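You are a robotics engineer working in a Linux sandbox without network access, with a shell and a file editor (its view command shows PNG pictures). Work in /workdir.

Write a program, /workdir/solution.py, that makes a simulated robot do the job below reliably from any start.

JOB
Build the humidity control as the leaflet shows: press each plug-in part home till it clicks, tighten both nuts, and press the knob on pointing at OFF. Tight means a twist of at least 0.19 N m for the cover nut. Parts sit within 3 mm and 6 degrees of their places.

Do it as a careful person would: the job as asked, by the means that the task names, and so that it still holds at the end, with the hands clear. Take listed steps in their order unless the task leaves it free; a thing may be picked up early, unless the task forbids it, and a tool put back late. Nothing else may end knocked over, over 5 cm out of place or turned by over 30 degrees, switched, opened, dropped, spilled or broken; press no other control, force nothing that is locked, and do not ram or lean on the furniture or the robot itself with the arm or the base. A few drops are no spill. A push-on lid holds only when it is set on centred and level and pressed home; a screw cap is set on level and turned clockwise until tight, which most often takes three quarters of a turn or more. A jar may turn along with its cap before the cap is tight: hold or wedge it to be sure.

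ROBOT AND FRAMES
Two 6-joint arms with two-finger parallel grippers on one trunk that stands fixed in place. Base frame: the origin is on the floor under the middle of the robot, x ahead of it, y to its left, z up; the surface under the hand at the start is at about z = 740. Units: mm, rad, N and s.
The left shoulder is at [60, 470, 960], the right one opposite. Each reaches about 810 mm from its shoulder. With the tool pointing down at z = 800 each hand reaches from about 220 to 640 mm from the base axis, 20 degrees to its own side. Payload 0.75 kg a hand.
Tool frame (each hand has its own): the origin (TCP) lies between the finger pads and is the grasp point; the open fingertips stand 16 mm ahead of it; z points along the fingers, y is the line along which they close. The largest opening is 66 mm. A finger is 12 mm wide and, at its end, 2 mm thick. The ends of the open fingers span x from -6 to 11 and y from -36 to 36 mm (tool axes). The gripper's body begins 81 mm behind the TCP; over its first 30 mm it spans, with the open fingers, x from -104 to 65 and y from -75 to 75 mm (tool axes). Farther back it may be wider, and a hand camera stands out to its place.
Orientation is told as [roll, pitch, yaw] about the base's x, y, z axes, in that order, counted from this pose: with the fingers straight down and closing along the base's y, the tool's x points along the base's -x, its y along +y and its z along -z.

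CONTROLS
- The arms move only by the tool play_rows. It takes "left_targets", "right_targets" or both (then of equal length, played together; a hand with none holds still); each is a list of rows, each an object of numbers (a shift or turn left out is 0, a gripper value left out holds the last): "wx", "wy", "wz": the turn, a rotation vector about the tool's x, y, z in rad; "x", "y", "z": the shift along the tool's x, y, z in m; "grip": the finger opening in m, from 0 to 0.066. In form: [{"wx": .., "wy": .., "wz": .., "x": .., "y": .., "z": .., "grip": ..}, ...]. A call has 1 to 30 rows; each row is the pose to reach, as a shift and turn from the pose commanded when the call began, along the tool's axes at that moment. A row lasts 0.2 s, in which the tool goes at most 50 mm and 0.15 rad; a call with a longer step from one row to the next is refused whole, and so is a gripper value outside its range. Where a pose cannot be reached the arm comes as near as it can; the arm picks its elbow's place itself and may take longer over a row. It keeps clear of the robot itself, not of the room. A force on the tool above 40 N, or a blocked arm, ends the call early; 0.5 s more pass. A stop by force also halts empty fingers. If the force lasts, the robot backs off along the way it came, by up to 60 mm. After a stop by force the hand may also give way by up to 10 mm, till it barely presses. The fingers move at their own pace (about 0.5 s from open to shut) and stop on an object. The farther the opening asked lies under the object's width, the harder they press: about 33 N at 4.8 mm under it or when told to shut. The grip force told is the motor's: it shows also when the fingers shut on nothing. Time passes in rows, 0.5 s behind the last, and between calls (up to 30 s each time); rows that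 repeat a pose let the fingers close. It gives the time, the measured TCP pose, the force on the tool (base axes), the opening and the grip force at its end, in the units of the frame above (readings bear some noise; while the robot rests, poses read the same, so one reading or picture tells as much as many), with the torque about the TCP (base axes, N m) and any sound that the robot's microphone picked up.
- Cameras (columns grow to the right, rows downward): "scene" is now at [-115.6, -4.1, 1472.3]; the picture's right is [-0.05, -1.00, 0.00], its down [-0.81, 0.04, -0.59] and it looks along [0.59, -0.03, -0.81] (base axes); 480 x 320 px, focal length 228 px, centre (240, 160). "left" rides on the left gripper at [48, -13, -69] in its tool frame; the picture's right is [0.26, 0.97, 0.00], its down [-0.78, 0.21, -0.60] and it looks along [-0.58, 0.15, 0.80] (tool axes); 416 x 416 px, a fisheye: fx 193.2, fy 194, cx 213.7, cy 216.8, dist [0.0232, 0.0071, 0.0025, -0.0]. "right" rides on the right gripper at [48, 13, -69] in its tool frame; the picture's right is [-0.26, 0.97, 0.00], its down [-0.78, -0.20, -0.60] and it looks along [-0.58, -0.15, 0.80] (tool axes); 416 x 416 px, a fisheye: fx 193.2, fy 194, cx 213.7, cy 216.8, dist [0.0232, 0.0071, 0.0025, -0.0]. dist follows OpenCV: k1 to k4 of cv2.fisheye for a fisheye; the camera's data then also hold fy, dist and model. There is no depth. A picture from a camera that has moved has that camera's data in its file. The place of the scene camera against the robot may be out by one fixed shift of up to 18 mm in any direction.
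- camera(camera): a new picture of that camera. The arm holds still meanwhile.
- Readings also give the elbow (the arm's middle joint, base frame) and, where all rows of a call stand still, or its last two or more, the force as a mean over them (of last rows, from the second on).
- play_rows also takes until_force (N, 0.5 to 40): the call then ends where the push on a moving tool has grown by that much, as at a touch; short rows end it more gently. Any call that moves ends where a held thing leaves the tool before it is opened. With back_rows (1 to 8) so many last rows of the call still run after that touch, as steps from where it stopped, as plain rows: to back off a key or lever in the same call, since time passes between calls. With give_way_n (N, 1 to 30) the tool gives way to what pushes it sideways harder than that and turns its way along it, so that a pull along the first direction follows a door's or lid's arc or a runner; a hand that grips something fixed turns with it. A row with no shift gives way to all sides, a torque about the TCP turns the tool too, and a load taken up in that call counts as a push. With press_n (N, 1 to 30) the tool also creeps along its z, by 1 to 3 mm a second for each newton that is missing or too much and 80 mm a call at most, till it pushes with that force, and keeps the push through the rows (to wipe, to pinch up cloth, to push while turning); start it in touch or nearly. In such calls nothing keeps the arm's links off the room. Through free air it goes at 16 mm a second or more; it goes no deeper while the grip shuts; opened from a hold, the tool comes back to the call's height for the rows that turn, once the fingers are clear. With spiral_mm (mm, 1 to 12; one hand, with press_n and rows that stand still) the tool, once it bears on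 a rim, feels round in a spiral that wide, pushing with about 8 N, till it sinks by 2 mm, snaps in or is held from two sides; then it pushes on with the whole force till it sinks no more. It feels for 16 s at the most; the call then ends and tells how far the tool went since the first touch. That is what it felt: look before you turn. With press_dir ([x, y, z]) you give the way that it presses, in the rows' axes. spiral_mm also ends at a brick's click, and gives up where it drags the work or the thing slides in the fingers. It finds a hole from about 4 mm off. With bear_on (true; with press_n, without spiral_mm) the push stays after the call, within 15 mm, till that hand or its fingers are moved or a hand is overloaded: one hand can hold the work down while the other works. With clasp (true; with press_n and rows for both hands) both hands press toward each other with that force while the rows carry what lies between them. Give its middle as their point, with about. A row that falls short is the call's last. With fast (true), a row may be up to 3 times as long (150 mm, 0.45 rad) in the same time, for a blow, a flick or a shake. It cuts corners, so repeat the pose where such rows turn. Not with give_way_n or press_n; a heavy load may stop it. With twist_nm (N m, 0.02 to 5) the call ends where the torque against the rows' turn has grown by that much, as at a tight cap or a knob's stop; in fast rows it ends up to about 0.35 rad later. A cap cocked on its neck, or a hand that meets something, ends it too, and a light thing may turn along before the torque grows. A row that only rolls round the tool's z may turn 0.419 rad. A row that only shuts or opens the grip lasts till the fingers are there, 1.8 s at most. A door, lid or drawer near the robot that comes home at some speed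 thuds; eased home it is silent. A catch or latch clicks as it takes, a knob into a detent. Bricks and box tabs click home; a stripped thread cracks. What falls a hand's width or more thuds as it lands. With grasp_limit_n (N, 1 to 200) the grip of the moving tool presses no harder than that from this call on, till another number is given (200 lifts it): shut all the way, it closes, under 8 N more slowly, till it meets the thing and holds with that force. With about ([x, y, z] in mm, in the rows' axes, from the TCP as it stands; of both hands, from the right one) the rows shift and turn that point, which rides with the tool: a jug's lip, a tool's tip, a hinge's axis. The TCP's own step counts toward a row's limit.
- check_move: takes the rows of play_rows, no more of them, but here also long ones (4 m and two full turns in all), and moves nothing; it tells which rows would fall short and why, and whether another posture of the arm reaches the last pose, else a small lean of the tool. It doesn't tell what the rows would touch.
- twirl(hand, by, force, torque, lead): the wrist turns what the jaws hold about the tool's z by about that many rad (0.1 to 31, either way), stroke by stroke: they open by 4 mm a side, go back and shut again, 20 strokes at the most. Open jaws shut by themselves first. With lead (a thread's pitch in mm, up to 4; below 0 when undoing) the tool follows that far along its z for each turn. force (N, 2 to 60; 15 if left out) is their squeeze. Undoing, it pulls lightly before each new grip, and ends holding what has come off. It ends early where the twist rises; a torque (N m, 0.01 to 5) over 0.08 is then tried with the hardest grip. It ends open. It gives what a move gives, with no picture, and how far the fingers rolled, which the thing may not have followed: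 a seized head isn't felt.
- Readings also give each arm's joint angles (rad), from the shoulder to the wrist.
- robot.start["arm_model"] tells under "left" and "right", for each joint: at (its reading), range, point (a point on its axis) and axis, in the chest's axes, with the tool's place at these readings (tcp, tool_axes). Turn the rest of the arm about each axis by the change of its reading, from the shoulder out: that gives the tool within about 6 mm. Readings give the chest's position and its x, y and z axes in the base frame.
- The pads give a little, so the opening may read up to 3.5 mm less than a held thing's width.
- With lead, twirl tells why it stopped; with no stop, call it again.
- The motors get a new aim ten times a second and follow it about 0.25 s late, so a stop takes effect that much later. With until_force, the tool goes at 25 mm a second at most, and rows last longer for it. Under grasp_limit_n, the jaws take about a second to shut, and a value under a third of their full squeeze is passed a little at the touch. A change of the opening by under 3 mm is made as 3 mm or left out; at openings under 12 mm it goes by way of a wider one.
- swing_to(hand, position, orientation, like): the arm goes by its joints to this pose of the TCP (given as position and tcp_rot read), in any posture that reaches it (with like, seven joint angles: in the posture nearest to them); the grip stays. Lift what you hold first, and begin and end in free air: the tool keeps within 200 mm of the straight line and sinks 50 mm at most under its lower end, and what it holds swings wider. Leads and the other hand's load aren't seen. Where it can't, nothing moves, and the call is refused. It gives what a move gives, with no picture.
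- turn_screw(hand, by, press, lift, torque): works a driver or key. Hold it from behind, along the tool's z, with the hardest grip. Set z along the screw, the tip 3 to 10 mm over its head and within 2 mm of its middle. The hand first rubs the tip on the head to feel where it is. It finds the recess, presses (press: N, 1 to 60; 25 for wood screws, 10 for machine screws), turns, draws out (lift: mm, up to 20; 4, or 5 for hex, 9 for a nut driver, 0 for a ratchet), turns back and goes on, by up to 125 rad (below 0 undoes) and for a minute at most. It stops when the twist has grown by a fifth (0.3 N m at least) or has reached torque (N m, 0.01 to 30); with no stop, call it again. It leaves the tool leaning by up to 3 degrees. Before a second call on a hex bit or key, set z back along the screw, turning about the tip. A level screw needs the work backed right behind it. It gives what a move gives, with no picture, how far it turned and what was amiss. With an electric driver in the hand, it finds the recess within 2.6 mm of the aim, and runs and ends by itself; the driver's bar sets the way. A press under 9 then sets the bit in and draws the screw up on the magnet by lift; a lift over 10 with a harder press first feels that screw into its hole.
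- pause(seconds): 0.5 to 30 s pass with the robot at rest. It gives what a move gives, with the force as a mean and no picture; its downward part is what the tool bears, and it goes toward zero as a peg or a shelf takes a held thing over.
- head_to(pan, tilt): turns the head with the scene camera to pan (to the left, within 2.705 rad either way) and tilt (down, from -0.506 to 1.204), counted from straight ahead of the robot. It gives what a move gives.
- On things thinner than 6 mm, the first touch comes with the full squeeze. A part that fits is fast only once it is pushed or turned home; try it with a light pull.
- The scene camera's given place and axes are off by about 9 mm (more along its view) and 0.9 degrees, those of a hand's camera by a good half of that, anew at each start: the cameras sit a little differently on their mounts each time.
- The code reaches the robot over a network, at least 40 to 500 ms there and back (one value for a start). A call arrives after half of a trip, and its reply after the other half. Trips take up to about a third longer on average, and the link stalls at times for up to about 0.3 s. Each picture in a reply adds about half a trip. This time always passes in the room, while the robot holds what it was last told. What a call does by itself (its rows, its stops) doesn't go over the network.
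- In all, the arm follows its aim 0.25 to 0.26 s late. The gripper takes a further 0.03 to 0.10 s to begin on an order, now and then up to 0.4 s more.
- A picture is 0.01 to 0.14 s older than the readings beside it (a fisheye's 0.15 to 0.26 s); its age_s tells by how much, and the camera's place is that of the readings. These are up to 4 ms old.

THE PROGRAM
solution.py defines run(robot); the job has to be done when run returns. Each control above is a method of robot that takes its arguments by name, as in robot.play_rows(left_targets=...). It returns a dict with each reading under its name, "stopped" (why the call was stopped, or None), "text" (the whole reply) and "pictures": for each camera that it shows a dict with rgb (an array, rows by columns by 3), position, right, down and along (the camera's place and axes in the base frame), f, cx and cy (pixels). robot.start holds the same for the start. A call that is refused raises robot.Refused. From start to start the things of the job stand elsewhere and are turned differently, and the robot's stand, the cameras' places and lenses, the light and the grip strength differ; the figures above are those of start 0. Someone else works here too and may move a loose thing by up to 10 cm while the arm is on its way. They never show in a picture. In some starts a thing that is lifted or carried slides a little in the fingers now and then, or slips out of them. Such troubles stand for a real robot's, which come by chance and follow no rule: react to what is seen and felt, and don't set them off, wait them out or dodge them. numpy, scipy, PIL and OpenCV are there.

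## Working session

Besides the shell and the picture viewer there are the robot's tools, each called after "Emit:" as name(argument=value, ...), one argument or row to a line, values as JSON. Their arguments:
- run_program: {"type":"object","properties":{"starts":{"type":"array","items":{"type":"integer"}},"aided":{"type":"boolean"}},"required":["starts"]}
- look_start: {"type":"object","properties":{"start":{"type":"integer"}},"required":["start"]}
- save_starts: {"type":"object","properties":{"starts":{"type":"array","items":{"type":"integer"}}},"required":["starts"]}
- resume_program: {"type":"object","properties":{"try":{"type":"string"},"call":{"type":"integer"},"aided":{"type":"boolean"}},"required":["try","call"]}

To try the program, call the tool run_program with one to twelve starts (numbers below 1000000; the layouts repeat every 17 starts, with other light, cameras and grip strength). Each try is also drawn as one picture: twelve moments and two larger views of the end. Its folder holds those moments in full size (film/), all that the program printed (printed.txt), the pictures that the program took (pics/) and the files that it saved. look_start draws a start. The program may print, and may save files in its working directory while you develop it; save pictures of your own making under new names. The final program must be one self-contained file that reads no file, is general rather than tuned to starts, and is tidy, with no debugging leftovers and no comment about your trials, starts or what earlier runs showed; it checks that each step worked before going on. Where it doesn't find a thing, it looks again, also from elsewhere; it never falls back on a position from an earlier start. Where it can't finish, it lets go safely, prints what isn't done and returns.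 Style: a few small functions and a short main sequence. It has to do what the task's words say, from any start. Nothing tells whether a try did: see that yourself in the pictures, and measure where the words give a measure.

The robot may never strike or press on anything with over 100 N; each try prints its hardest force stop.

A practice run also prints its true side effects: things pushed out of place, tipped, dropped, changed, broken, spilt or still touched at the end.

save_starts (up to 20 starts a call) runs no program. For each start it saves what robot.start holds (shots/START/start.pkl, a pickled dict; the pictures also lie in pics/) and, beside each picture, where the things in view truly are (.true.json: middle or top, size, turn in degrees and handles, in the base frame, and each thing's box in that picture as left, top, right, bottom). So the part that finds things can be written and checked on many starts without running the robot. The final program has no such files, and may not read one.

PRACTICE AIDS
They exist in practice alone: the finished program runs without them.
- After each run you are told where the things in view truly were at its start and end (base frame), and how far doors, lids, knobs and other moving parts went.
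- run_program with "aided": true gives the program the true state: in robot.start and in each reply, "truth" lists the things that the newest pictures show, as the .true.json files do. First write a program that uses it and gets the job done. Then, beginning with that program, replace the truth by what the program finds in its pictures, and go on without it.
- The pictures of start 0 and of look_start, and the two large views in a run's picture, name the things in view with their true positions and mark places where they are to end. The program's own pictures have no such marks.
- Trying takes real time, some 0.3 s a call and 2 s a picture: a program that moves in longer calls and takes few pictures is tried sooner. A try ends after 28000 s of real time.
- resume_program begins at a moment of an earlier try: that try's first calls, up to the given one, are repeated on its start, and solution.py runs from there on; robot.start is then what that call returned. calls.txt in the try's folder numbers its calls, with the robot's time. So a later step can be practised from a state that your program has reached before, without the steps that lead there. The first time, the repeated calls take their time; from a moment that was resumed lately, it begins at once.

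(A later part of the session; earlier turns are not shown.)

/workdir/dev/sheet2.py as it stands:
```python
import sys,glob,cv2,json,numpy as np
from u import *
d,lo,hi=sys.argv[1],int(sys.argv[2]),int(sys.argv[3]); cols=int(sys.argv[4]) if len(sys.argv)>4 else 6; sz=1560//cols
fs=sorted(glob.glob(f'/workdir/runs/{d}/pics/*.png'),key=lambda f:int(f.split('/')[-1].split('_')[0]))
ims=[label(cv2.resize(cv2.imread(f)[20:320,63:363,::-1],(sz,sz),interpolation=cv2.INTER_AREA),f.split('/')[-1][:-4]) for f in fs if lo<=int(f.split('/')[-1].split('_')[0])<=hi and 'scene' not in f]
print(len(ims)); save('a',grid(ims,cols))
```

```bash
cd /workdir; cat src/i_bench.py src/f_parts.py
```

```text
# ---------------------------------------------------------------- what is known of the work, and looking at it

PARKED = np.array([0, -0.57, 2.26, 0, 1.45, 0])
SURVEY = [(-100, 60, 0.3, 0.3), (-110, 200, -0.3, 0), (-110, 350, 0, 0.4), (-100, 330, 0.6, -0.2), (80, 360, 0.3, 0.3),
          (80, 150, 0.3, 0.2), (-60, 160, 0.2, -0.4)]  # where each hand looks, and its lean forward and inward


def find_kit(picture):
    """The kit board's rough pose in the robot's frame, from the head's picture."""
    view, step, level = View(picture), 5, 752
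    x, y = np.mgrid[200:900:step, -750:750:step]
    rgb = view.colours(view.project(np.stack([x, y, np.full(x.shape, level)], -1)))
    warmth = (rgb[..., 0] - rgb[..., 2]) / (rgb.max(-1) + 10)
    wood = np.clip((warmth - 0.18) * 10, -1, 1) * (rgb.max(-1) > 70)
    u, v = np.mgrid[-230:231:step, -440:441:step]
    found = []
    for yaw in np.radians(np.arange(-12, 13, 2)):
        outside = np.maximum(np.abs(u * np.cos(yaw) + v * np.sin(yaw)) - BOARD_SIZE[0] / 2,
                             np.abs(v * np.cos(yaw) - u * np.sin(yaw)) - BOARD_SIZE[1] / 2)
        rim = np.float32(-np.clip(outside / step, -1, 1) * np.clip(6 - np.abs(outside) / step, 0, 1))
        scores = cv2.filter2D(wood, -1, rim, borderType=cv2.BORDER_CONSTANT)
        found.append((scores.max(), x.flat[scores.argmax()], y.flat[scores.argmax()], yaw))
    _, x, y, yaw = max(found)
    return pose((x, y, level), turn(Z * yaw))


def in_frame(axes, information):
    both = np.kron(np.eye(2), axes)
    return both @ information @ both.T


def riders(arm):
    """(shape, pose) pairs of what moves with a hand's camera, in that camera's frame: the fingers, then the load."""
    wedges, knuckles = finger_solids(arm.opening)
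    load = [(arm.load.shape, inverse(arm.model.mount) @ arm.hold)] if arm.load else []
    return [(Shape(wedges + knuckles, 50), inverse(arm.model.mount))] + load


class Bench:
    """The arms, the parts and what has been seen of them."""

    def __init__(self, robot):
        kit = find_kit(robot.start["pictures"]["scene"])
        self.robot, self.arms = robot, [Arm(robot, name, kit) for name in ("left", "right")]
        self.pcb, self.plug_ins, self.cover, self.nuts, self.knob = all_parts()
        self.case = Part("case", case_shape(), WHITE, (None, None, None), [(0, 0, 0)], 1, np.eye(4))
        self.case.pose, self.case.fitted, self.pcb.pose = pose(CASE_PLACE), True, pose(STAND_PLACE)
        self.pcb.information = spread(2, 1)
        self.parts = [self.case, self.pcb, *self.plug_ins, self.cover, *self.nuts, self.knob]
        for arm in self.arms:
            self.place_view(arm, robot.start["pictures"][arm.name], fingers=True)
            with contextlib.suppress(Setback):
                arm.resume()

    def things(self, *without):
        """(shape, pose) pairs of the kit board, the table and the parts that lie about or are fitted."""
        without += tuple(arm.load for arm in self.arms)
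        return [(KIT, np.eye(4)), (TABLE, np.eye(4))] + [
            (part.shape, part.pose) for part in self.parts if part.pose is not None and part not in without]

    def holder(self, part):
        return next((arm for arm in self.arms if arm.load is part), None)

    def relief(self, *without):
        return Relief(self.things(*without) + [(WALLS, np.eye(4))])

    def look(self, arm, fingers=False):
        return self.place_view(arm, self.robot.camera(camera=arm.name)["pictures"][arm.name], fingers)

    def place_view(self, arm, picture, fingers):
        """Work out from where a hand's picture was taken, and so where that hand truly is."""
        view = View(picture)
        arm.refine(view.camera @ inverse(arm.seat), 0.01)
        if fingers:
            wedges, knuckles = finger_solids(arm.opening)
            view.camera, view.riders = arm.model.mount, [(Shape(knuckles, 50), inverse(arm.model.mount))]
            fit = locate(view, [(Shape(wedges), np.eye(4))], [], spread(4, 0.4), 24, 6)
            if fit.score > 0.45:
                arm.model.learn(np.full(6, np.nan), view.camera, fit.information)
        view.riders = riders(arm)
        fit, _ = self.match(arm, view, pushed=False)
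        if fit.score < 0.55 and fit.count > 150:
            other_view = copy.copy(view)
            other, push = self.match(arm, other_view, pushed=True)
            if other.score > max(fit.score + 0.1, 0.52) and other.count > 150 and np.hypot(*push[:2]) > 2.5:
                fit, view = other, other_view
                for each in self.arms:
                    each.model.follow(push)
        view.placed = fit.score > 0.45 and fit.count > 150
        if view.placed and not (arm.load and not arm.load.small):
            arm.model.learn(arm.joints, view.camera, fit.information)
        arm.drift = view.camera @ inverse(arm.model.tool(arm.joints) @ arm.model.mount)
        return view

    def match(self, arm, view, pushed):
        """Place a view by the kit board and the large parts fixed on it; returns the fit, and the board's slide."""
        expected, covariance = arm.model.expect(arm.joints, pushed)
        if arm.load and not arm.load.small:
            covariance = covariance + np.linalg.inv(spread(0.8, 0.2))
        marks = [part for part in (self.case, self.pcb, self.cover)
                 if part.pose is not None and part is not arm.load and (part.fitted or part is self.pcb)]
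        kit, *others = self.things(*marks)
        mm, rad = np.sqrt(np.diag(covariance)).reshape(2, 3).max(1)
        view.camera, reach = expected, float(np.clip(500 * (mm / max(expected[2, 3], 80) + rad), 5, 32))
        group = [kit] + [(part.shape, part.pose) for part in marks]
        fit = locate(view, group, others, np.linalg.inv(covariance), reach, 1 + int(reach) // 3)
        return fit, difference(view.camera @ inverse(expected), np.eye(4))

    def refit(self, part, views, prior, reach=6):
        """Sharpen a part's pose from views; returns how well its edges were seen there."""
        spacing = 1.5 if part.small else 2.5
        fit = Fit(views, [(part.shape, part.pose)], self.things(part), prior, reach, part.centre, spacing)
        if fit.score > 0.45:
            part.pose = pointing(part, fit.pose, views) if part is self.knob else fit.pose
            part.information = fit.information + prior
        return fit.score

    def confirm(self, part, view):
        """Sharpen a part's pose from a close view, which may also show that it lies the other way round."""
        prior = np.linalg.inv(np.linalg.inv(part.information) + np.linalg.inv(spread((2, 2, 0.2), (0.3, 0.3, 3))))
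        other = None
        if part.small and not part.fitted and part is not self.knob:
            other = Fit([view], [(part.shape, part.flipped(part.pose))], self.things(part), prior, 12, part.centre, 1.5)
        score = self.refit(part, [view], prior, 12)
        if other and other.score > max(score + 0.06, 0.55):
            part.pose = other.pose
        elif score < 0.45:
            part.fitted = False
            raise Setback(f"the {part.name} is not where it was")

    def fit_hold(self, arm, view, hold, mm, degrees):
        prior = in_frame(arm.tool[:3, :3], spread((mm, 0.5, mm), (1, degrees, 1)))
        group = [(arm.load.shape, arm.tool @ hold)]
        return Fit([view], group, self.things(), prior, 4 * degrees, apply(arm.tool, PINCH), 2)

    def check_hold(self, arm):
        """Look how the hand holds its load, which may have slid or swung in the fingers."""
        part, before = arm.load, arm.hold
        if arm.opening < (arm.width - 2.5 if part.small else 3):
            arm.load, part.pose = None, arm.tool @ arm.hold
            raise Setback(f"the {part.name} slipped out")
        view = self.look(arm)
        view.riders.pop()
        firm, fit = self.fit_hold(arm, view, arm.first_hold, 0.6, 1.5), self.fit_hold(arm, view, arm.first_hold, 3, 6)
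        if max(firm.score, fit.score) < (0.4 if part.small else 0.55):
            holds = [twisted(before @ pose(-slide * Z), np.radians([0, 0, 0, 0, swing, 0]), PINCH)
                     for swing in range(-70, 71, 10) for slide in np.arange(0, part.size[2] - 12, 12)]
            swung = max((self.fit_hold(arm, view, hold, 3, 6) for hold in holds), key=lambda option: option.score)
            fit = swung if swung.score > 0.55 else fit
        fit = fit if fit.score > firm.score + 0.1 else firm
        if fit.score > 0.4:
            arm.hold = inverse(arm.tool) @ (pointing(part, fit.pose, [view]) if part is self.knob else fit.pose)
            arm.first_hold, arm.width = arm.first_hold if fit is firm else arm.hold, arm.opening
        part.pose = arm.tool @ arm.hold
        mm, degrees = distance(arm.hold, before)
        if mm > 6 or degrees > 8 or (fit.score < 0.4 and not part.small):
            raise Setback(f"the {part.name} slid in the fingers")

    def rise_of_work(self, arm, place, guess):
        """Look how far the case and what is fitted in it have come up at a place: not at all, or about as guessed."""
        view = View(self.robot.camera(camera=arm.name)["pictures"][arm.name])
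        view.camera, view.riders = arm.tool @ arm.model.mount, riders(arm)
        fitted, prior = [part for part in self.parts if part.fitted], spread(1.5, (3, 3, 0.5))
        fits = [Fit([view], [(part.shape, shifted(part.pose, rise * Z)) for part in fitted], self.things(*fitted),
                    prior, 26, place + rise * Z) for rise in (0, guess)]
        fit = max(fits, key=lambda option: option.score)
        return (apply(fit.pose @ inverse(fitted[0].pose), place) - place)[2] if fit.score > 0.4 else 0

    # -------- going places

    def outline(self, arm, tools):
        """The outermost points of the hand and its load."""
        load = [apply(arm.hold, arm.load.shape.corners)] if arm.load else []
        return apply(tools, np.vstack([arm.hand.hull] + load))

    def ascent(self, arm, tool, level):
        """Joint angles from a pose straight up till all of the hand is over that level, or as far as it reaches."""
        rise = max(level - self.outline(arm, tool)[:, 2].min(), 0)
        joints = arm.joints_for(shifted(tool, np.linspace(0, rise, 2 + int(rise / 25))[:, None] * Z))
        return list(joints[np.cumprod(np.r_[True, slack(joints[1:]) > -0.1]) > 0].clip(LOWEST - 0.1, HIGHEST))

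    def crossing(self, arm, start, end):
        """Joint angles between two postures, with the arm raised and drawn in as far as it takes to clear the work."""
        joints = np.array([start] + arm.between(start, end, 30))
        for _ in range(60):
            outline = self.outline(arm, arm.model.tool(joints))
            joints[:, 1] -= 0.02 * (outline[..., 2].min(1) < SAFE_LEVEL - 10)
            joints[:, 2] += 0.02 * ((outline[..., 0] - 0.2 * outline[..., 2]).max(1) > LEAFLET_FROM - 25)
        return list(joints)

    def travel(self, arm, tool, grip=None):
        """Go up, across and down to a pose; the fingers take the new opening on the way."""
        for other in self.arms:
            if other is not arm:
                self.park(other)
        if arm.load and not arm.load.small:
            relief = self.relief()
            start = shifted(arm.tool, relief.headroom(arm.load, arm.tool @ arm.hold) * Z)
            arm.settle(start, 2, 2, 3)
            route = level_crossing(arm, arm.load, arm.hold, start @ arm.hold, tool @ arm.hold, relief)
            if route is None:
                raise Setback(f"no way was found to carry the {arm.load.name}")
            for stretch in np.array_split(route, 5):
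                arm.sweep(stretch, 18)
                self.check_hold(arm)
        else:
            up, down = self.ascent(arm, arm.tool, SAFE_LEVEL), self.ascent(arm, tool, SAFE_LEVEL)[::-1]
            if distance(arm.model.tool(up[-1]), arm.tool)[0] > 3:
                arm.sweep(up[1:], 25)
            arm.sweep(self.crossing(arm, up[-1], down[0]) + down[1:-1], 36, grip)
        arm.drift = np.eye(4)
        arm.step(tool, 15)

    def is_parked(self, arm):
        return np.abs(arm.joints - PARKED).max() < 0.1

    def park(self, arm):
        if not self.is_parked(arm):
            up = self.ascent(arm, arm.tool, SAFE_LEVEL + 30)
            arm.sweep(up[1:] + self.crossing(arm, up[-1], PARKED))

    def viewpoint(self, arm, target, along, apart):
        """A cost and a tool pose from which the camera sees the target from about this direction and distance."""
        axes = leaning(np.arange(0, 360, 15), (0, 10, 20, 30, 40, 50))
        tools = pose(target - axes @ (arm.seat[:3, 3] + Z * apart), axes)
        costs = posture_cost(arm, tools, SAFE_LEVEL - 15) + 20 * (1 - axes[:, :, 2] @ unit(np.array(along)))
        costs += 0.2 * np.abs(arm.model.joints(tools) - arm.joints).max(1)
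        costs[apply(tools, arm.hand.hull)[..., 0].max(1) > LEAFLET_FROM - 15] = np.inf
        return costs.min(), tools[costs.argmin()]

    def survey(self):
        """Views of the whole kit board, from which the arms also learn how they differ from their readings."""
        views = []
        for arm in self.arms:
            side = -arm.sign
            for k, (x, y, forward_lean, inward_lean) in enumerate(SURVEY):
                _, tool = self.viewpoint(arm, np.array([x, side * y, 0]), (forward_lean, -side * inward_lean, -1), 240)
                self.travel(arm, tool, (66, 40, 66, 20)[k % 4])
                views.append(self.look(arm, fingers=k < 4))
        return [view for view in views if view.placed]

    # -------- finding parts

    def recognise(self, parts, views, last=None):
        """Give each of the parts the pose in which the views show it, if they do."""
        novelties = [Novelty(view, self.things(*parts)) for view in views]
        for part in parts:
            fits, part.pose = detect(part, novelties, self.things(part), last) if views else [], None
            if fits and fits[0].score > 0.5 and fits[0].merit > 0.65:
                part.pose, part.information = fits[0].pose, fits[0].information
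            for novelty in novelties:
                novelty.maps.clear()
                if part.pose is not None:
                    novelty.claim(part)

    def find_all(self):
        """Survey the kit board and find every part that is not fitted."""
        views = self.survey()
        loose = [part for part in (self.knob, *self.plug_ins, *self.nuts) if not part.fitted]
        for part in loose:
            part.pose = None
        if self.pcb.pose is not None and not self.pcb.fitted:
            self.refit(self.pcb, views, spread((2, 2, 0.1), (0.05, 0.05, 1)))
        for part in (self.pcb, self.cover):
            if part.pose is None:
                self.recognise([part], views)
        self.recognise(loose, views)

    def views_of(self, place, count):
        """Pictures of a place from different sides."""
        views = []
        for side in (0.45 * X, -0.25 * X + 0.45 * Y, -0.25 * X - 0.45 * Y)[:count]:
            options = [(*self.viewpoint(arm, place, side - Z, 215), arm) for arm in self.arms]
            _, tool, arm = min(options, key=lambda option: option[0] + 3 * self.is_parked(option[2]))
            self.travel(arm, tool, 66)
            views.append(self.look(arm))
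        return [view for view in views if view.placed]

    def find(self, part, last):
        """Look for a part round its last pose, and then everywhere."""
        if last is not None:
            place = apply(last, part.middle).clip((-220, -450, 0), (150, 450, 60))
            self.recognise([part], self.views_of(place, 3), last)
        if part.pose is None:
            self.find_all()
        if part.pose is None:
            raise Setback(f"the {part.name} is nowhere to be seen")


# ---------------------------------------------------------------- the parts, and the ways to hold them

def grasps(pinches, leans):
    """Tool poses, widths and costs for (closing axis, width, point, cost) pinches, leaning about that axis."""
    tools, widths, costs = [], [], []
    for closing, width, point, cost in pinches:
        down = -X if abs(closing[2]) > 0.5 else -Z
        along = about(closing, np.radians(leans)) @ down
        axes = np.stack([np.cross(closing, along), np.broadcast_to(closing, along.shape), along], -1)
        tools += list(pose(point - axes @ PINCH, axes))
        widths, costs = widths + [width] * len(leans), costs + [cost] * len(leans)
    return np.array(tools), np.array(widths), np.array(costs)


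def round_pinches(diameter, height, cost=0.0, count=24):
    return [(axes[:, 0], diameter, Z * height, cost) for axes in about(Z, np.arange(count) * 2 * np.pi / count)]


class Part:
    """A part: its shape and colour, how it can be held and can lie, where it belongs, and where it is."""

    def __init__(self, name, shape, colour, ways, rests, twins, seat, rise=45, weight=0.0):
        self.name, self.shape, self.colour, self.rise, self.weight = name, shape, colour, rise, weight
        self.grasps, self.widths, self.costs = ways
        self.middle = (shape.corners.min(0) + shape.corners.max(0)) / 2
        self.size = np.ptp(shape.corners, axis=0)
        self.small = bool(self.size.max() < 50)
        self.round = self.small and twins != 2
        self.rests = turn(np.radians(rests))
        self.twins = pose(axes=about(Z, np.arange(twins) * 2 * np.pi / twins))
        self.skin = skin(shape.solids[:2], 3 if self.small else 6)
        self.underside = self.skin[self.skin[:, 2] < 2]
        self.facets = shape.facets(self.size.max() / 7 if self.small else 12)
        self.seat, self.pose, self.information, self.fitted = pose(CASE_PLACE) @ seat, None, None, False
        self.misses, self.taken_from, self.taken_for = [], None, None

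    @property
    def centre(self):
        return apply(self.pose, self.middle)

    def flipped(self, at):
        return at @ pose(2 * self.middle * (0, 1, 1), turn(X * np.pi))

    def is_seated(self, above=2.5):
        """Whether the part is at its seat, or at most so far above it."""
        miss = difference(self.pose, self.seat @ self.twins)
        askew = np.linalg.norm(miss[:, 3:] * (1, 1, len(self.twins) < 3), axis=1).min()
        return np.hypot(*miss[0, :2]) < 2.5 and -2.5 < miss[0, 2] < above and askew < np.radians(5.5)

    def is_in_pocket(self):
        """Whether a plug-in part stands on its foot, as in a pocket or a socket."""
        return len(self.twins) == 2 and self.pose[2, 2] > 0.9

    def face(self, direction):
        """The normal of the part's side that is nearest to a direction, both in its own frame."""
        flat = len(self.twins) == 2 or abs(direction[2]) > 0.7
        return unit(direction * (np.abs(direction) == np.abs(direction).max() if flat else (1, 1, 0)))

    def squeezed(self, hold):
        """The pose in the tool's frame that the part takes when the fingers shut on it."""
        hold = twisted(hold, np.r_[0, 0, 0, np.cross(hold[:3, :3] @ self.face(hold[1, :3]), Y)], PINCH)
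        return shifted(hold, -Y * apply(hold, self.middle)[1])

    def resting(self, axes, x, y, level):
        """Poses with these axes, the middle over x and y and the lowest corner at that level."""
        place = -axes @ self.middle + (x, y, 0)
        place[..., 2] = level - (axes[..., 2, :] @ self.shape.corners.T).min(-1)
        return pose(place, axes)


def plug_in(name, size, colour, socket):
    depth, width, height = size
    spots = [(Y, width, X * off, abs(off) / 5)
             for off in (0, 2.5, -2.5, 6, -6, 9.5, -9.5) if abs(off) < max(depth / 2 - 4, 3)]
    spots += [(X, depth, Y * off, 0.3 + abs(off) / 5) for off in (0, 6, -6) if size == RELAY or not off]
    pinches = [(side * axis, across, Z * level + off, cost + extra) for side in (-1, 1)
               for axis, across, off, cost in spots for level, extra in ((height - 10, 0), (height - 5, 0.6))]
    pinches += [(side * Z, height, Z * height / 2, 1) for side in (-1, 1)]
    rests = [(0, 0, 0), (0, 90, 0), (90, 0, 0), (180, 0, 0)]
    return Part(name, plug_in_shape(size, colour), colour, grasps(pinches, np.arange(-180, 180, 5)), rests, 2,
                pose((*socket, PCB_LEVEL + SOCKET_FLOOR)))


def ceiling(points):
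    """Points under the cover, raised to its inside and left out where it has holes."""
    inside = np.all(np.abs(points[:, :2]) < (64, 99), 1, keepdims=True)
    from_holes = np.hypot(points[:, :1], points[:, 1:2] - (0, *STUDS)).min(1)
    return (points + inside * Z * (COVER_TOP - 3))[from_holes > 8]


def all_parts():
    upright, leans = [(0, 0, 0)], np.arange(-80, 81, 5)
    pinches = [pinch for size in ((22, 7, 0), (22, 11, 1), (6, 32, 1), (6, 52, 2)) for pinch in round_pinches(*size)]
    pcb = Part("circuit board", pcb_shape(), BOARD_GREEN, grasps(pinches, leans), upright, 1, pose(Z * PCB_LEVEL),
               rise=70, weight=0.6)
    pinches = round_pinches(48.6, 56.5) + round_pinches(48.6, 59, 2.5)
    cover = Part("cover", cover_shape(), WHITE, grasps(pinches, leans), upright, 1, pose(Z * COVER_LEVEL),
                 rise=90, weight=2.3)
    nuts = [Part(f"{side} nut", nut_shape(), BRASS, grasps(round_pinches(24.7, 8), np.arange(-180, 180, 10)),
                 upright + [(90, 0, 0), (180, 0, 0)], 24, pose((0, y, COVER_LEVEL + COVER_TOP)))
            for side, y in zip(("left", "right"), STUDS)]
    knob = Part("knob", knob_shape(), SLATE, grasps(round_pinches(31.2, 11), np.arange(-180, 180, 10)),
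                upright + [(90, 0, 0), (180, 0, 0)], 1, pose(Z * (COVER_LEVEL + KNOB_LEVEL)))
    knob.costs += 4 * (knob.grasps[:, 2, :3] @ unit(np.array([44, 0, -74])) < 0.55)  # the camera has to see the pointer
    cover.underside = ceiling(cover.underside)
    return pcb, [plug_in(*row) for row in PLUG_INS], cover, nuts, knob
```

```bash
cd /workdir; ls -la --time-style=full-iso runs/ | tail -16; nproc; uptime
```

```text
drwxr-xr-x   4 agent agent  4096 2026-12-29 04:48:31.771471681 +0000 071_start917
drwxr-xr-x   4 agent agent  4096 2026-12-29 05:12:01.939523222 +0000 073_start908
drwxr-xr-x   4 agent agent  4096 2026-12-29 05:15:46.303531422 +0000 074_start908
drwxr-xr-x   4 agent agent  4096 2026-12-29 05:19:33.871539740 +0000 075_start908
drwxr-xr-x   4 agent agent  4096 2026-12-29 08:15:46.259926152 +0000 076_start1020
drwxr-xr-x   4 agent agent  4096 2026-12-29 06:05:07.843639664 +0000 076_start1021
drwxr-xr-x   4 agent agent  4096 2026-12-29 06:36:24.991708272 +0000 076_start1023
drwxr-xr-x   4 agent agent  4096 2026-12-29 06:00:49.371630217 +0000 076_start1025
drwxr-xr-x   4 agent agent  4096 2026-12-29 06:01:55.975632651 +0000 076_start1026
drwxr-xr-x   4 agent agent  4096 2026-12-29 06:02:03.303632919 +0000 076_start1027
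drwxr-xr-x   4 agent agent  4096 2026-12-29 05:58:32.299625207 +0000 076_start1028
drwxr-xr-x   4 agent agent  4096 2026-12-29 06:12:50.931656589 +0000 076_start1029
drwxr-xr-x   4 agent agent  4096 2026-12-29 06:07:13.699644264 +0000 076_start1031
drwxr-xr-x   4 agent agent  4096 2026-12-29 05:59:12.743626685 +0000 076_start1033
drwxr-xr-x   4 agent agent  4096 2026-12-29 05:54:09.319615595 +0000 076_start1034
drwxr-xr-x   4 agent agent  4096 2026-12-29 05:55:01.651617508 +0000 076_start1036
2
 08:16:34 up 1 day,  9:29,  0 users,  load average: 0.24, 0.07, 0.02
```

```bash
cd /workdir; ls runs/076_start1034/pics | tr '\n' ' '; echo; awk '{printf "%s:%s:%s ", $1,$2,substr($4,1,4)}' runs/076_start1034/calls.txt | cut -c 3500-8000
```

```text
000_left.json 000_left.png 000_right.json 000_right.png 000_scene.json 000_scene.png 007_left.json 007_left.png 011_left.json 011_left.png 015_left.json 015_left.png 019_left.json 019_left.png 023_left.json 023_left.png 026_left.json 026_left.png 030_left.json 030_left.png 036_right.json 036_right.png 040_right.json 040_right.png 044_right.json 044_right.png 048_right.json 048_right.png 052_right.json 052_right.png 056_right.json 056_right.png 060_right.json 060_right.png 065_left.json 065_left.png 075_left.json 075_left.png 077_left.json 077_left.png 079_left.json 079_left.png 082_left.json 082_left.png 084_left.json 084_left.png 086_left.json 086_left.png 088_left.json 088_left.png 092_left.json 092_left.png 094_left.json 094_left.png 096_left.json 096_left.png 098_left.json 098_left.png 103_left.json 103_left.png 120_left.json 120_left.png 123_left.json 123_left.png 127_left.json 127_left.png 134_left.json 134_left.png 139_left.json 139_left.png 146_left.json 146_left.png 162_left.json 162_left.png 170_left.json 170_left.png 175_left.json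 175_left.png 180_left.json 180_left.png 199_left.json 199_left.png 208_left.json 208_left.png 214_left.json 214_left.png 216_left.json 216_left.png 225_left.json 225_left.png 230_left.json 230_left.png 240_left.json 240_left.png 245_left.json 245_left.png 251_left.json 251_left.png 266_left.json 266_left.png 270_left.json 270_left.png 292_left.json 292_left.png 300_left.json 300_left.png 306_left.json 306_left.png 316_left.json 316_left.png 333_left.json 333_left.png 336_left.json 336_left.png 356_left.json 356_left.png 368_left.json 368_left.png 373_left.json 373_left.png 376_left.json 376_left.png 388_left.json 388_left.png 395_right.json 395_right.png 406_right.json 406_right.png 412_right.json 412_right.png 417_right.json 417_right.png 430_right.json 430_right.png 442_right.json 442_right.png 462_right.json 462_right.png 465_right.json 465_right.png 469_left.json 469_left.png 473_right.json 473_right.png 491_right.json 491_right.png 495_right.json 495_right.png 500_right.json 500_right.png 508_right.json 508_right.png 516_right.json 516_right.png 519_right.json 519_right.png 523_right.json 523_right.png 526_right.json 526_right.png 539_right.json 539_right.png 545_right.json 545_right.png 552_right.json 552_right.png 556_right.json 556_right.png 560_right.json 560_right.png 566_right.json 566_right.png 570_right.json 570_right.png 574_right.json 574_right.png 579_right.json 579_right.png 584_right.json 584_right.png 588_right.json 588_right.png 593_right.json 593_right.png 597_right.json 597_right.png 601_right.json 601_right.png 610_right.json 610_right.png 615_right.json 615_right.png 625_right.json 625_right.png 629_right.json 629_right.png 633_right.json 633_right.png 638_right.json 638_right.png 642_right.json 642_right.png 646_right.json 646_right.png 650_right.json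 650_right.png 654_right.json 654_right.png 658_right.json 658_right.png 663_right.json 663_right.png 667_right.json 667_right.png 671_right.json 671_right.png 673_right.json 673_right.png 683_right.json 683_right.png 
lay 245:434.6:play 246:437.3:play 247:438.6:play 248:439.7:play 249:441.2:play 250:442.7:play 251:446.6:play 252:453.7:play 253:457.4:play 254:458.5:play 255:458.7:came 256:460.2:play 257:461.5:play 258:462.6:play 259:463.6:play 260:464.9:play 261:466.2:play 262:467.9:play 263:468.1:came 264:472.6:play 265:479.3:play 266:483.5:play 267:484.7:play 268:484.9:came 269:487.6:play 270:488.5:play 271:489.6:play 272:490.7:play 273:491.6:play 274:492.6:play 275:493.9:play 276:494.8:play 277:495.7:play 278:495.8:came 279:499.9:play 280:500.9:play 281:502.0:play 282:502.9:play 283:503.9:play 284:506.6:play 285:508.3:play 286:510.2:play 287:512.1:play 288:514.0:play 289:516.9:play 290:518.6:play 291:519.7:play 292:520.7:play 293:521.8:play 294:522.0:came 295:523.8:play 296:524.7:play 297:524.8:came 298:528.7:play 299:529.6:play 300:530.5:play 301:531.4:play 302:534.6:play 303:536.4:play 304:538.3:play 305:540.2:play 306:542.3:play 307:545.2:play 308:546.3:play 309:547.4:play 310:548.9:play 311:550.2:play 312:555.4:play 313:561.7:play 314:563.0:play 315:563.1:came 316:567.2:play 317:568.3:play 318:569.5:play 319:570.8:play 320:571.7:play 321:572.6:play 322:573.5:play 323:574.4:play 324:575.7:play 325:577.2:play 326:579.1:play 327:579.3:came 328:587.5:play 329:594.2:play 330:595.4:play 331:595.5:came 332:601.0:play 333:601.9:play 334:602.1:came 335:607.4:play 336:608.3:play 337:609.2:play 338:610.1:play 339:611.0:play 340:612.0:play 341:613.1:play 342:614.4:play 343:615.5:play 344:617.0:play 345:618.3:play 346:618.5:came 347:630.0:play 348:631.3:play 349:638.0:play 350:640.4:play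 351:641.5:play 352:641.7:came 353:643.8:play 354:645.1:play 355:646.2:play 356:647.1:play 357:648.0:play 358:648.9:play 359:649.8:play 360:651.1:play 361:652.6:play 362:654.5:play 363:654.7:came 364:659.3:play 365:666.1:play 366:667.4:play 367:668.7:play 368:668.9:came 369:670.8:play 370:671.8:play 371:672.6:play 372:673.7:play 373:673.9:came 374:675.5:play 375:676.5:play 376:679.4:play 377:681.1:play 378:682.9:play 379:685.0:play 380:687.1:play 381:690.0:play 382:691.7:play 383:693.0:play 384:694.3:play 385:695.4:play 386:695.6:came 387:698.1:play 388:700.0:play 389:702.1:play 390:703.4:play 391:704.5:play 392:705.8:play 393:707.3:play 394:709.5:play 395:712.5:play 396:713.5:play 397:713.6:came 398:715.5:play 399:716.8:play 400:717.7:play 401:718.6:play 402:719.5:play 403:721.4:play 404:723.3:play 405:725.2:play 406:727.2:play 407:730.8:play 408:732.7:play 409:733.6:swin 410:734.9:play 411:736.4:play 412:737.9:play 413:738.8:play 414:745.3:play 415:746.2:play 416:746.4:came 417:751.8:play 418:752.7:play 419:752.9:came 420:758.1:play 421:763.0:play 422:763.9:play 423:764.0:came 424:775.4:play 425:781.4:play 426:782.5:play 427:782.6:came 428:784.5:play 429:785.8:play 430:786.9:play 431:787.8:play 432:788.7:play 433:789.6:play 434:790.6:play 435:791.9:play 436:793.2:play 437:794.5:play 438:795.9:play 439:796.9:play 440:798.2:play 441:799.3:play 442:800.4:play 443:802.3:play 444:802.5:came 445:811.5:play 446:817.6:play 447:818.7:play 448:818.9:came 449:825.8:play 450:826.6:play 451:827.5:play 452:827.7:came 453:833.3:play 454:834.4:play 455:835.7:play 456:837.0:play 457:838.1:play 458:839.4:play 459:840.7:play 460:840.9:came 461:846.5:swin 462:847.8:play 463:849.3:play 464:850.8:play 465:851.9:play 466:856.0:play 467:857.0:play 468:857.2:came 469:864.4:play 470:865.3:play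 471:865.5:came 472:873.8:play 473:874.7:play 474:874.9:came 475:892.4:play 476:893.5:play 477:893.7:came 478:895.5:play 479:896.6:play 480:897.5:play 481:898.4:play 482:899.3:play 483:900.2:play 484:901.5:play 485:902.6:play 486:903.9:play 487:904.9:play 488:906.0:play 489:907.9:play 490:908.1:came 491:913.0:play 492:920.0:play 493:924.3:play 494:925.6:play 495:925.8:came 496:934.2:play 497:936.3:play 498:938.2:play 499:939.2:swin 500:940.6:play 501:942.1:play 502:942.3:came 503:952.9:play 504:954.6:play 505:956.0:play 506:956.2:came 507:964.0:play 508:965.9:play 509:968.0:play 510:968.1:came 511:975.3:play 512:976.2:swin 513:977.7:play 514:979.2:play 515:979.4:came 516:988.6:play 517:990.2:play 518:991.5:play 519:991.7:came 520:999.5:play 521:1001.5:play 522:1003.5:play 523:1003.7:came 524:1012.1:play 525:1013.0:swin 526:1014.5:play 527:1016.0:play 528:1016.2:came 529:1028.1:play 530:1029.7:play 531:1031.0:play 532:1031.2:came 533:1039.5:play 534:1041.4:play 535:1043.5:play 536:1043.7:came 537:1051.9:play 538:1052.8:swin 539:1054.3:play 540:1055.8:play 541:1056.0:came 542:1068.6:play 543:1
```

```bash
cd /workdir/dev; python sheet2.py 076_start1034 386 465 4; cp ../v/a.png ../v/a1034.png; ls ../runs/076_start1025/pics | grep png | tr '\n' ' ' | cut -c 800-2600; echo; grep -n camera ../runs/076_start1034/calls.txt | awk -F: '{printf "%s ", $1}'
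```

```text
9
left.png 265_right.png 274_right.png 277_right.png 281_right.png 285_right.png 294_right.png 298_right.png 302_right.png 319_left.png 327_left.png 332_left.png 334_left.png 341_left.png 348_right.png 356_right.png 360_right.png 362_right.png 374_right.png 379_right.png 387_right.png 393_right.png 398_right.png 414_right.png 418_right.png 432_right.png 437_right.png 456_left.png 464_left.png 468_left.png 471_left.png 480_left.png 486_right.png 496_right.png 500_right.png 508_right.png 523_right.png 537_right.png 558_right.png 563_right.png 567_left.png 571_right.png 589_right.png 593_right.png 601_right.png 620_right.png 632_right.png 652_right.png 656_right.png 660_left.png 664_right.png 682_right.png 686_right.png 696_right.png 699_right.png 703_right.png 707_right.png 715_right.png 718_right.png 722_right.png 727_left.png 730_left.png 733_left.png 736_left.png 739_left.png 742_left.png 745_left.png 750_right.png 753_right.png 756_right.png 759_right.png 762_right.png 765_right.png 768_right.png 772_right.png 780_right.png 783_right.png 787_right.png 792_left.png 795_left.png 799_left.png 802_left.png 805_left.png 808_left.png 811_left.png 815_right.png 818_right.png 821_right.png 824_right.png 827_right.png 830_right.png 834_right.png 837_right.png 845_right.png 848_right.png 851_right.png 855_left.png 858_left.png 862_left.png 865_left.png 868_left.png 871_left.png 874_left.png 878_right.png 881_right.png 884_right.png 887_right.png 890_right.png 893_right.png 896_right.png 900_right.png 908_right.png 912_right.png 916_right.png 920_left.png 923_left.png 926_left.png 929_left.png 932_left.png 935_left.png 939_left.png 943_right.png 946_right.png 949_right.png 952_right.png 955_right.png 958_right.png 961_right.png 964_right.png 973_right.png 976_right.png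 981_right.pn

6 9 12 15 18 21 24 28 31 34 37 40 43 46 50 58 60 62 64 66 68 70 73 75 77 79 83 98 101 104 111 115 121 135 143 147 152 169 177 182 184 193 197 207 211 217 231 235 255 263 268 278 294 297 315 327 331 334 346 352 363 368 373 386 397 416 419 423 427 444 448 452 460 468 471 474 477 490 495 502 506 510 515 519 523 528 532 536 541 545 549 557 562 572 576 580 584 588 592 596 600 604 608 612 616 618 628 
```

View /workdir/v/a1034.png

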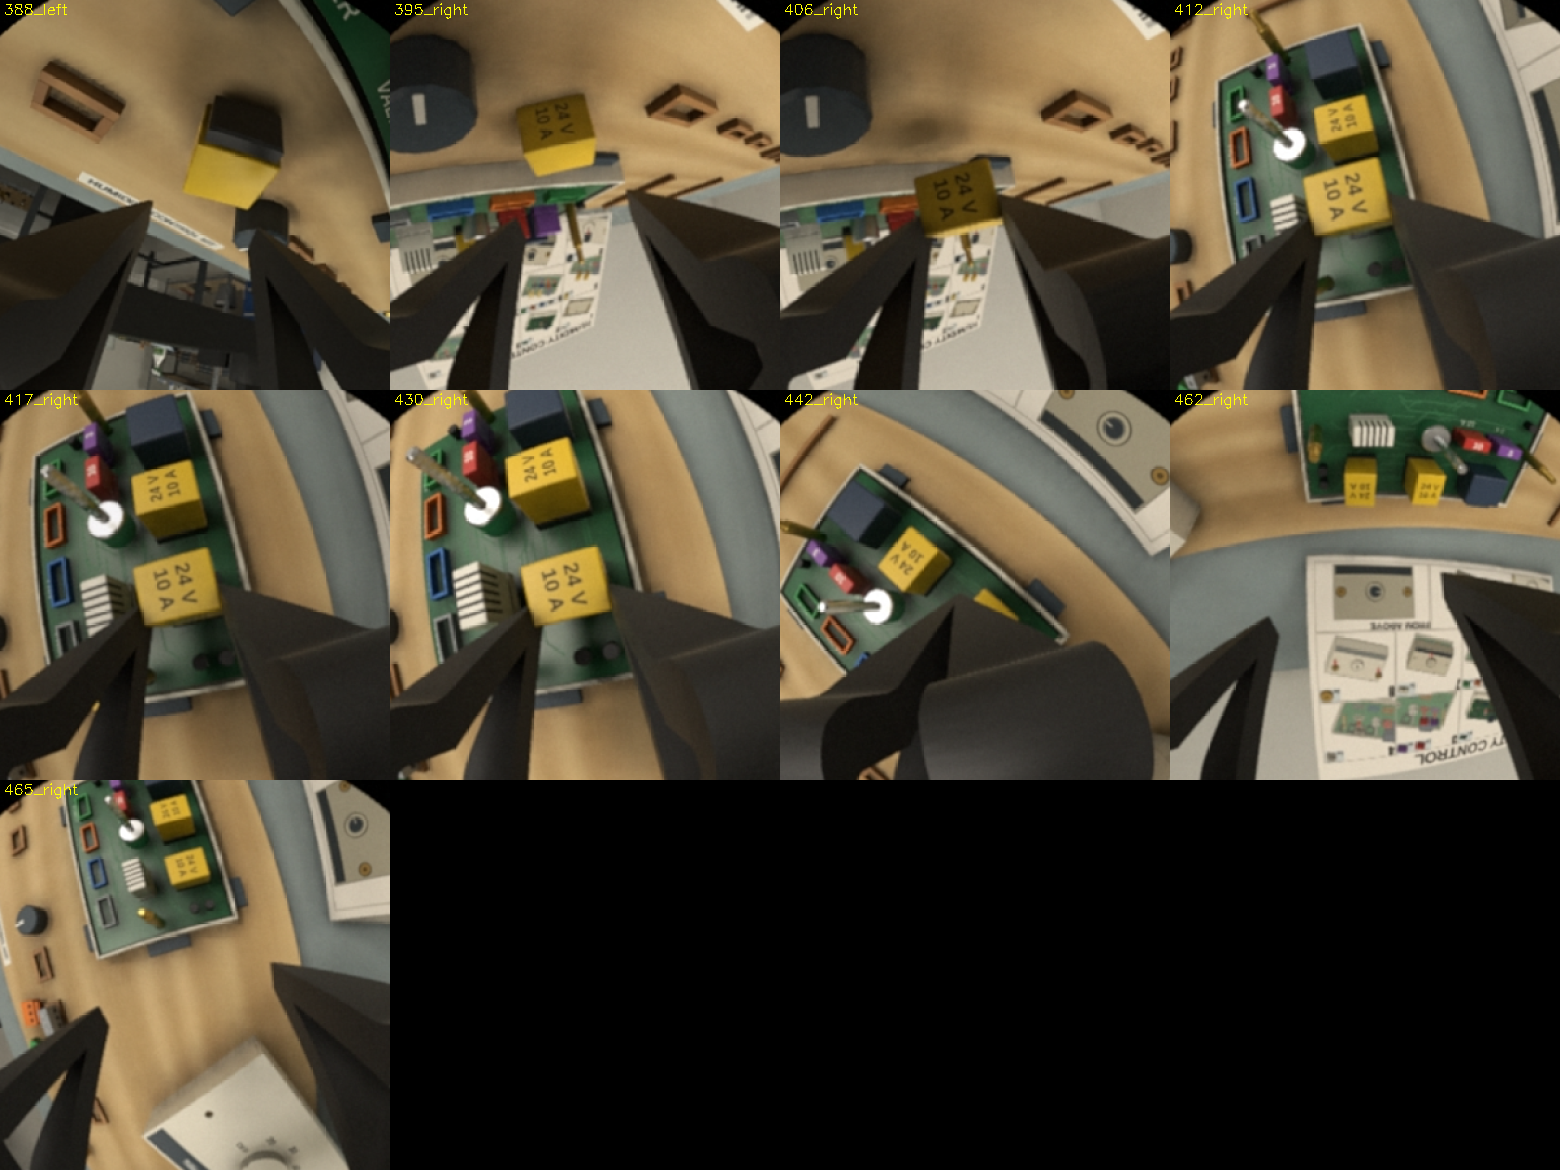

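View /workdir/runs/076_start1020/film.png

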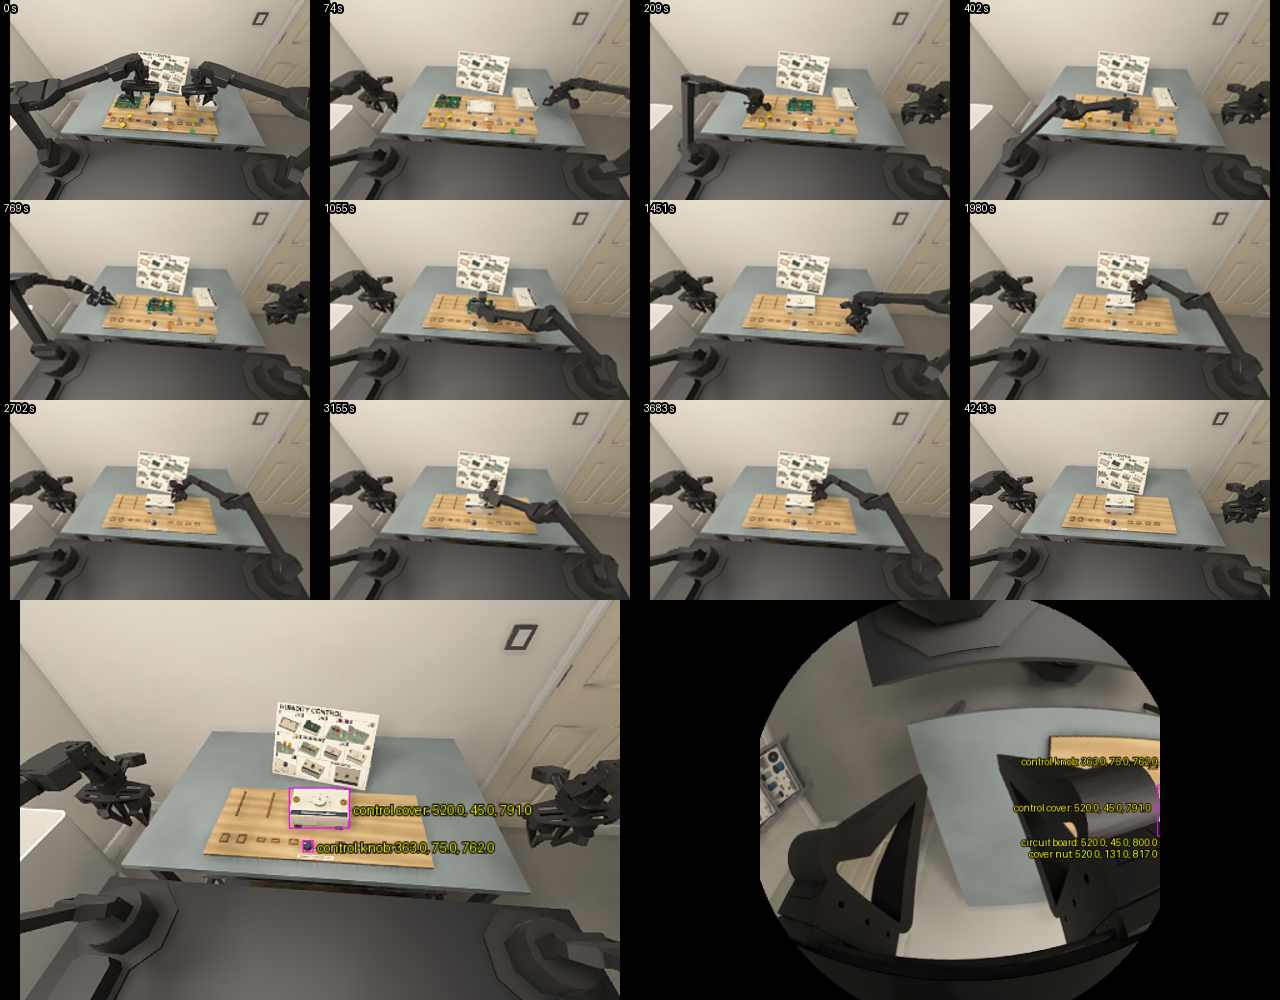

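```bash
cd /workdir/dev; python sheet2.py 076_start1025 486 660 5; cp ../v/a.png ../v/a1025.png; ls ../runs/076_start1020/pics | grep png | sed 's/.png//' | sort -n | tail -75 | tr '\n' ' '; echo; awk '$1>=1 && $2>1440 && $2<2000 {printf "%s:%.1f:%s ", $1,$2-p,substr($4,1,2)} {p=$2}' ../runs/076_start1020/calls.txt
```

```text
18
463_left 467_left 471_left 474_left 478_left 483_left 486_left 490_left 495_left 499_left 505_left 507_left 514_left 519_left 528_left 532_left 538_left 557_left 568_left 573_left 575_left 583_left 588_left 595_left 599_left 602_left 621_right 630_right 635_right 645_right 657_right 661_right 675_right 678_right 692_right 694_right 713_right 725_right 730_right 735_right 752_right 760_right 762_right 764_right 766_right 769_right 771_right 773_right 782_right 784_right 786_right 789_right 793_right 796_right 813_right 818_right 821_right 829_right 835_right 842_right 861_left 930_right 938_right 943_right 949_right 962_right 1157_right 1344_right 1522_right 1719_right 1896_right 2078_right 2108_right 2294_right 2466_right 
872:1.7:pl 873:1.3:pl 874:1.0:pl 875:0.9:pl 876:1.2:pl 877:1.3:pl 878:1.6:pl 879:0.1:ca 880:2.0:pl 881:6.6:pl 882:0.9:pl 883:0.1:ca 884:1.9:pl 885:0.9:pl 886:1.0:pl 887:0.9:pl 888:1.0:pl 889:0.2:ca 890:1.4:pl 891:0.9:pl 892:2.0:pl 893:1.9:pl 894:1.8:pl 895:1.8:pl 896:1.1:pl 897:1.1:pl 898:1.2:pl 899:1.3:pl 900:4.9:pl 901:1.1:pl 902:0.1:ca 903:2.1:pl 904:1.2:pl 905:1.1:pl 906:1.1:pl 907:0.8:pl 908:1.2:pl 909:2.5:pl 910:1.4:pl 911:2.1:pl 912:1.1:pl 913:1.0:pl 914:1.3:pl 915:2.0:pl 916:1.3:pl 917:2.0:pl 918:0.9:pl 919:1.2:pl 920:2.9:pl 921:1.3:pl 922:2.1:pl 923:1.3:pl 924:2.9:pl 925:1.2:pl 926:2.1:pl 927:0.9:pl 928:1.0:pl 929:1.4:pl 930:1.0:pl 931:1.3:pl 932:2.0:pl 933:1.3:pl 934:2.2:pl 935:0.8:pl 936:1.1:pl 937:0.8:pl 938:1.3:pl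 939:2.0:pl 940:1.3:pl 941:2.0:pl 942:1.3:pl 943:2.4:pl 944:1.3:pl 945:2.0:pl 946:0.9:pl 947:1.1:pl 948:0.9:pl 949:1.3:pl 950:2.8:pl 951:1.3:pl 952:2.1:pl 953:1.3:pl 954:3.0:pl 955:1.7:pl 956:2.0:pl 957:1.3:pl 958:2.8:pl 959:1.3:pl 960:2.0:pl 961:1.3:pl 962:2.0:pl 963:1.3:pl 964:2.1:pl 965:1.3:pl 966:2.9:pl 967:1.2:pl 968:2.2:pl 969:1.2:pl 970:2.9:pl 971:1.2:pl 972:2.1:pl 973:0.9:pl 974:1.0:pl 975:0.8:pl 976:1.1:pl 977:1.2:pl 978:2.1:pl 979:1.3:pl 980:2.2:pl 981:1.3:pl 982:2.5:pl 983:1.3:pl 984:2.0:pl 985:1.3:pl 986:2.0:pl 987:1.3:pl 988:2.0:pl 989:1.2:pl 990:2.5:pl 991:1.2:pl 992:2.2:pl 993:1.2:pl 994:2.6:pl 995:1.0:pl 996:2.1:pl 997:1.2:pl 998:2.5:pl 999:1.2:pl 1000:2.2:pl 1001:1.3:pl 1002:2.8:pl 1003:1.5:pl 1004:2.0:pl 1005:1.3:pl 1006:2.5:pl 1007:1.0:pl 1008:2.1:pl 1009:1.2:pl 1010:2.9:pl 1011:1.0:pl 1012:2.3:pl 1013:1.2:pl 1014:2.7:pl 1015:1.2:pl 1016:2.3:pl 1017:1.2:pl 1018:2.5:pl 1019:1.4:pl 1020:2.1:pl 1021:1.2:pl 1022:2.9:pl 1023:1.2:pl 1024:2.3:pl 1025:1.2:pl 1026:2.5:pl 1027:1.3:pl 1028:2.0:pl 1029:1.1:pl 1030:1.1:pl 1031:0.9:pl 1032:0.8:pl 1033:0.9:pl 1034:1.2:pl 1035:2.2:pl 1036:1.2:pl 1037:2.1:pl 1038:1.2:pl 1039:2.9:pl 1040:1.2:pl 1041:2.1:pl 1042:1.2:pl 1043:2.5:pl 1044:1.0:pl 1045:2.2:pl 1046:0.9:pl 1047:1.0:pl 1048:1.1:pl 1049:1.1:pl 1050:1.2:pl 1051:2.2:pl 1052:1.2:pl 1053:2.1:pl 1054:1.2:pl 1055:2.9:pl 1056:1.3:pl 1057:2.0:pl 1058:1.3:pl 1059:2.8:pl 1060:1.3:pl 1061:2.1:pl 1062:1.2:pl 1063:2.9:pl 1064:1.3:pl 1065:2.1:pl 1066:1.2:pl 1067:3.0:pl 1068:1.3:pl 1069:2.0:pl 1070:1.2:pl 1071:2.9:pl 1072:1.2:pl 1073:2.1:pl 1074:1.3:pl 1075:2.9:pl 1076:1.3:pl 1077:2.0:pl 1078:1.3:pl 1079:2.9:pl 1080:1.2:pl 1081:2.1:pl 1082:1.2:pl 1083:3.0:pl 1084:1.2:pl 1085:2.2:pl 1086:1.1:sw 1087:1.2:pl 1088:1.5:pl 1089:1.4:pl 1090:1.3:pl 1091:1.4:pl 1092:0.9:pl 1093:0.2:ca 1094:1.9:pl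 1095:1.0:pl 1096:0.9:pl 1097:0.8:pl 1098:1.3:pl 1099:2.1:pl 1100:1.4:pl 1101:2.0:pl 1102:1.2:pl 1103:1.2:pl 1104:2.5:pl 1105:1.2:pl 1106:2.1:pl 1107:1.2:pl 1108:2.6:pl 1109:1.2:pl 1110:2.2:pl 1111:1.2:pl 1112:2.9:pl 1113:1.0:pl 1114:2.1:pl 1115:1.2:pl 1116:2.5:pl 1117:1.2:pl 1118:2.0:pl 1119:1.3:pl 1120:2.9:pl 1121:1.2:pl 1122:2.1:pl 1123:1.2:pl 1124:3.0:pl 1125:1.4:pl 1126:2.1:pl 1127:1.3:pl 1128:2.1:pl 1129:1.3:pl 1130:2.0:pl 1131:0.9:pl 1132:1.1:pl 1133:1.2:pl 1134:2.1:pl 1135:1.4:pl 1136:2.1:pl 1137:0.9:pl 1138:1.0:pl 1139:0.9:pl 1140:1.2:pl 1141:2.7:pl 1142:1.2:pl 1143:2.1:pl 1144:1.0:pl 1145:1.3:pl 1146:2.8:pl 1147:1.3:pl 1148:2.0:pl 1149:0.9:pl 1150:1.0:pl 1151:1.1:pl 1152:1.2:pl 1153:2.1:pl 1154:1.2:pl 1155:2.2:pl 1156:1.2:pl 1157:3.1:pl 1158:1.2:pl 1159:2.3:pl 1160:1.3:pl 1161:2.0:pl 1162:1.2:pl 1163:2.1:pl 1164:1.2:pl 1165:2.9:pl 1166:1.3:pl 1167:2.1:pl 1168:1.2:pl 1169:2.5:pl 1170:1.2:pl 1171:2.2:pl 1172:1.2:pl 1173:2.4:pl 1174:1.3:pl 1175:2.0:pl 1176:0.9:pl 1177:1.0:pl 1178:0.9:pl 1179:1.5:pl 1180:2.8:pl 1181:1.3:pl 1182:2.0:pl 1183:1.3:pl 1184:2.8:pl 1185:1.3:pl 1186:2.1:pl 1187:0.9:pl 1188:1.0:pl 1189:0.9:pl 1190:1.3:pl 1191:2.0:pl 1192:1.3:pl 1193:2.1:pl 1194:1.3:pl 1195:2.8:pl 1196:1.3:pl 1197:2.0:pl 1198:0.9:pl 1199:1.2:pl 1200:0.8:pl 1201:1.3:pl 1202:2.4:pl 1203:1.3:pl 1204:2.0:pl 1205:1.3:pl 1206:3.0:pl 1207:1.3:pl 1208:2.0:pl 1209:1.3:pl 1210:2.4:pl 1211:1.4:pl 1212:2.2:pl 1213:0.9:pl 1214:1.3:pl 1215:2.4:pl 
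```

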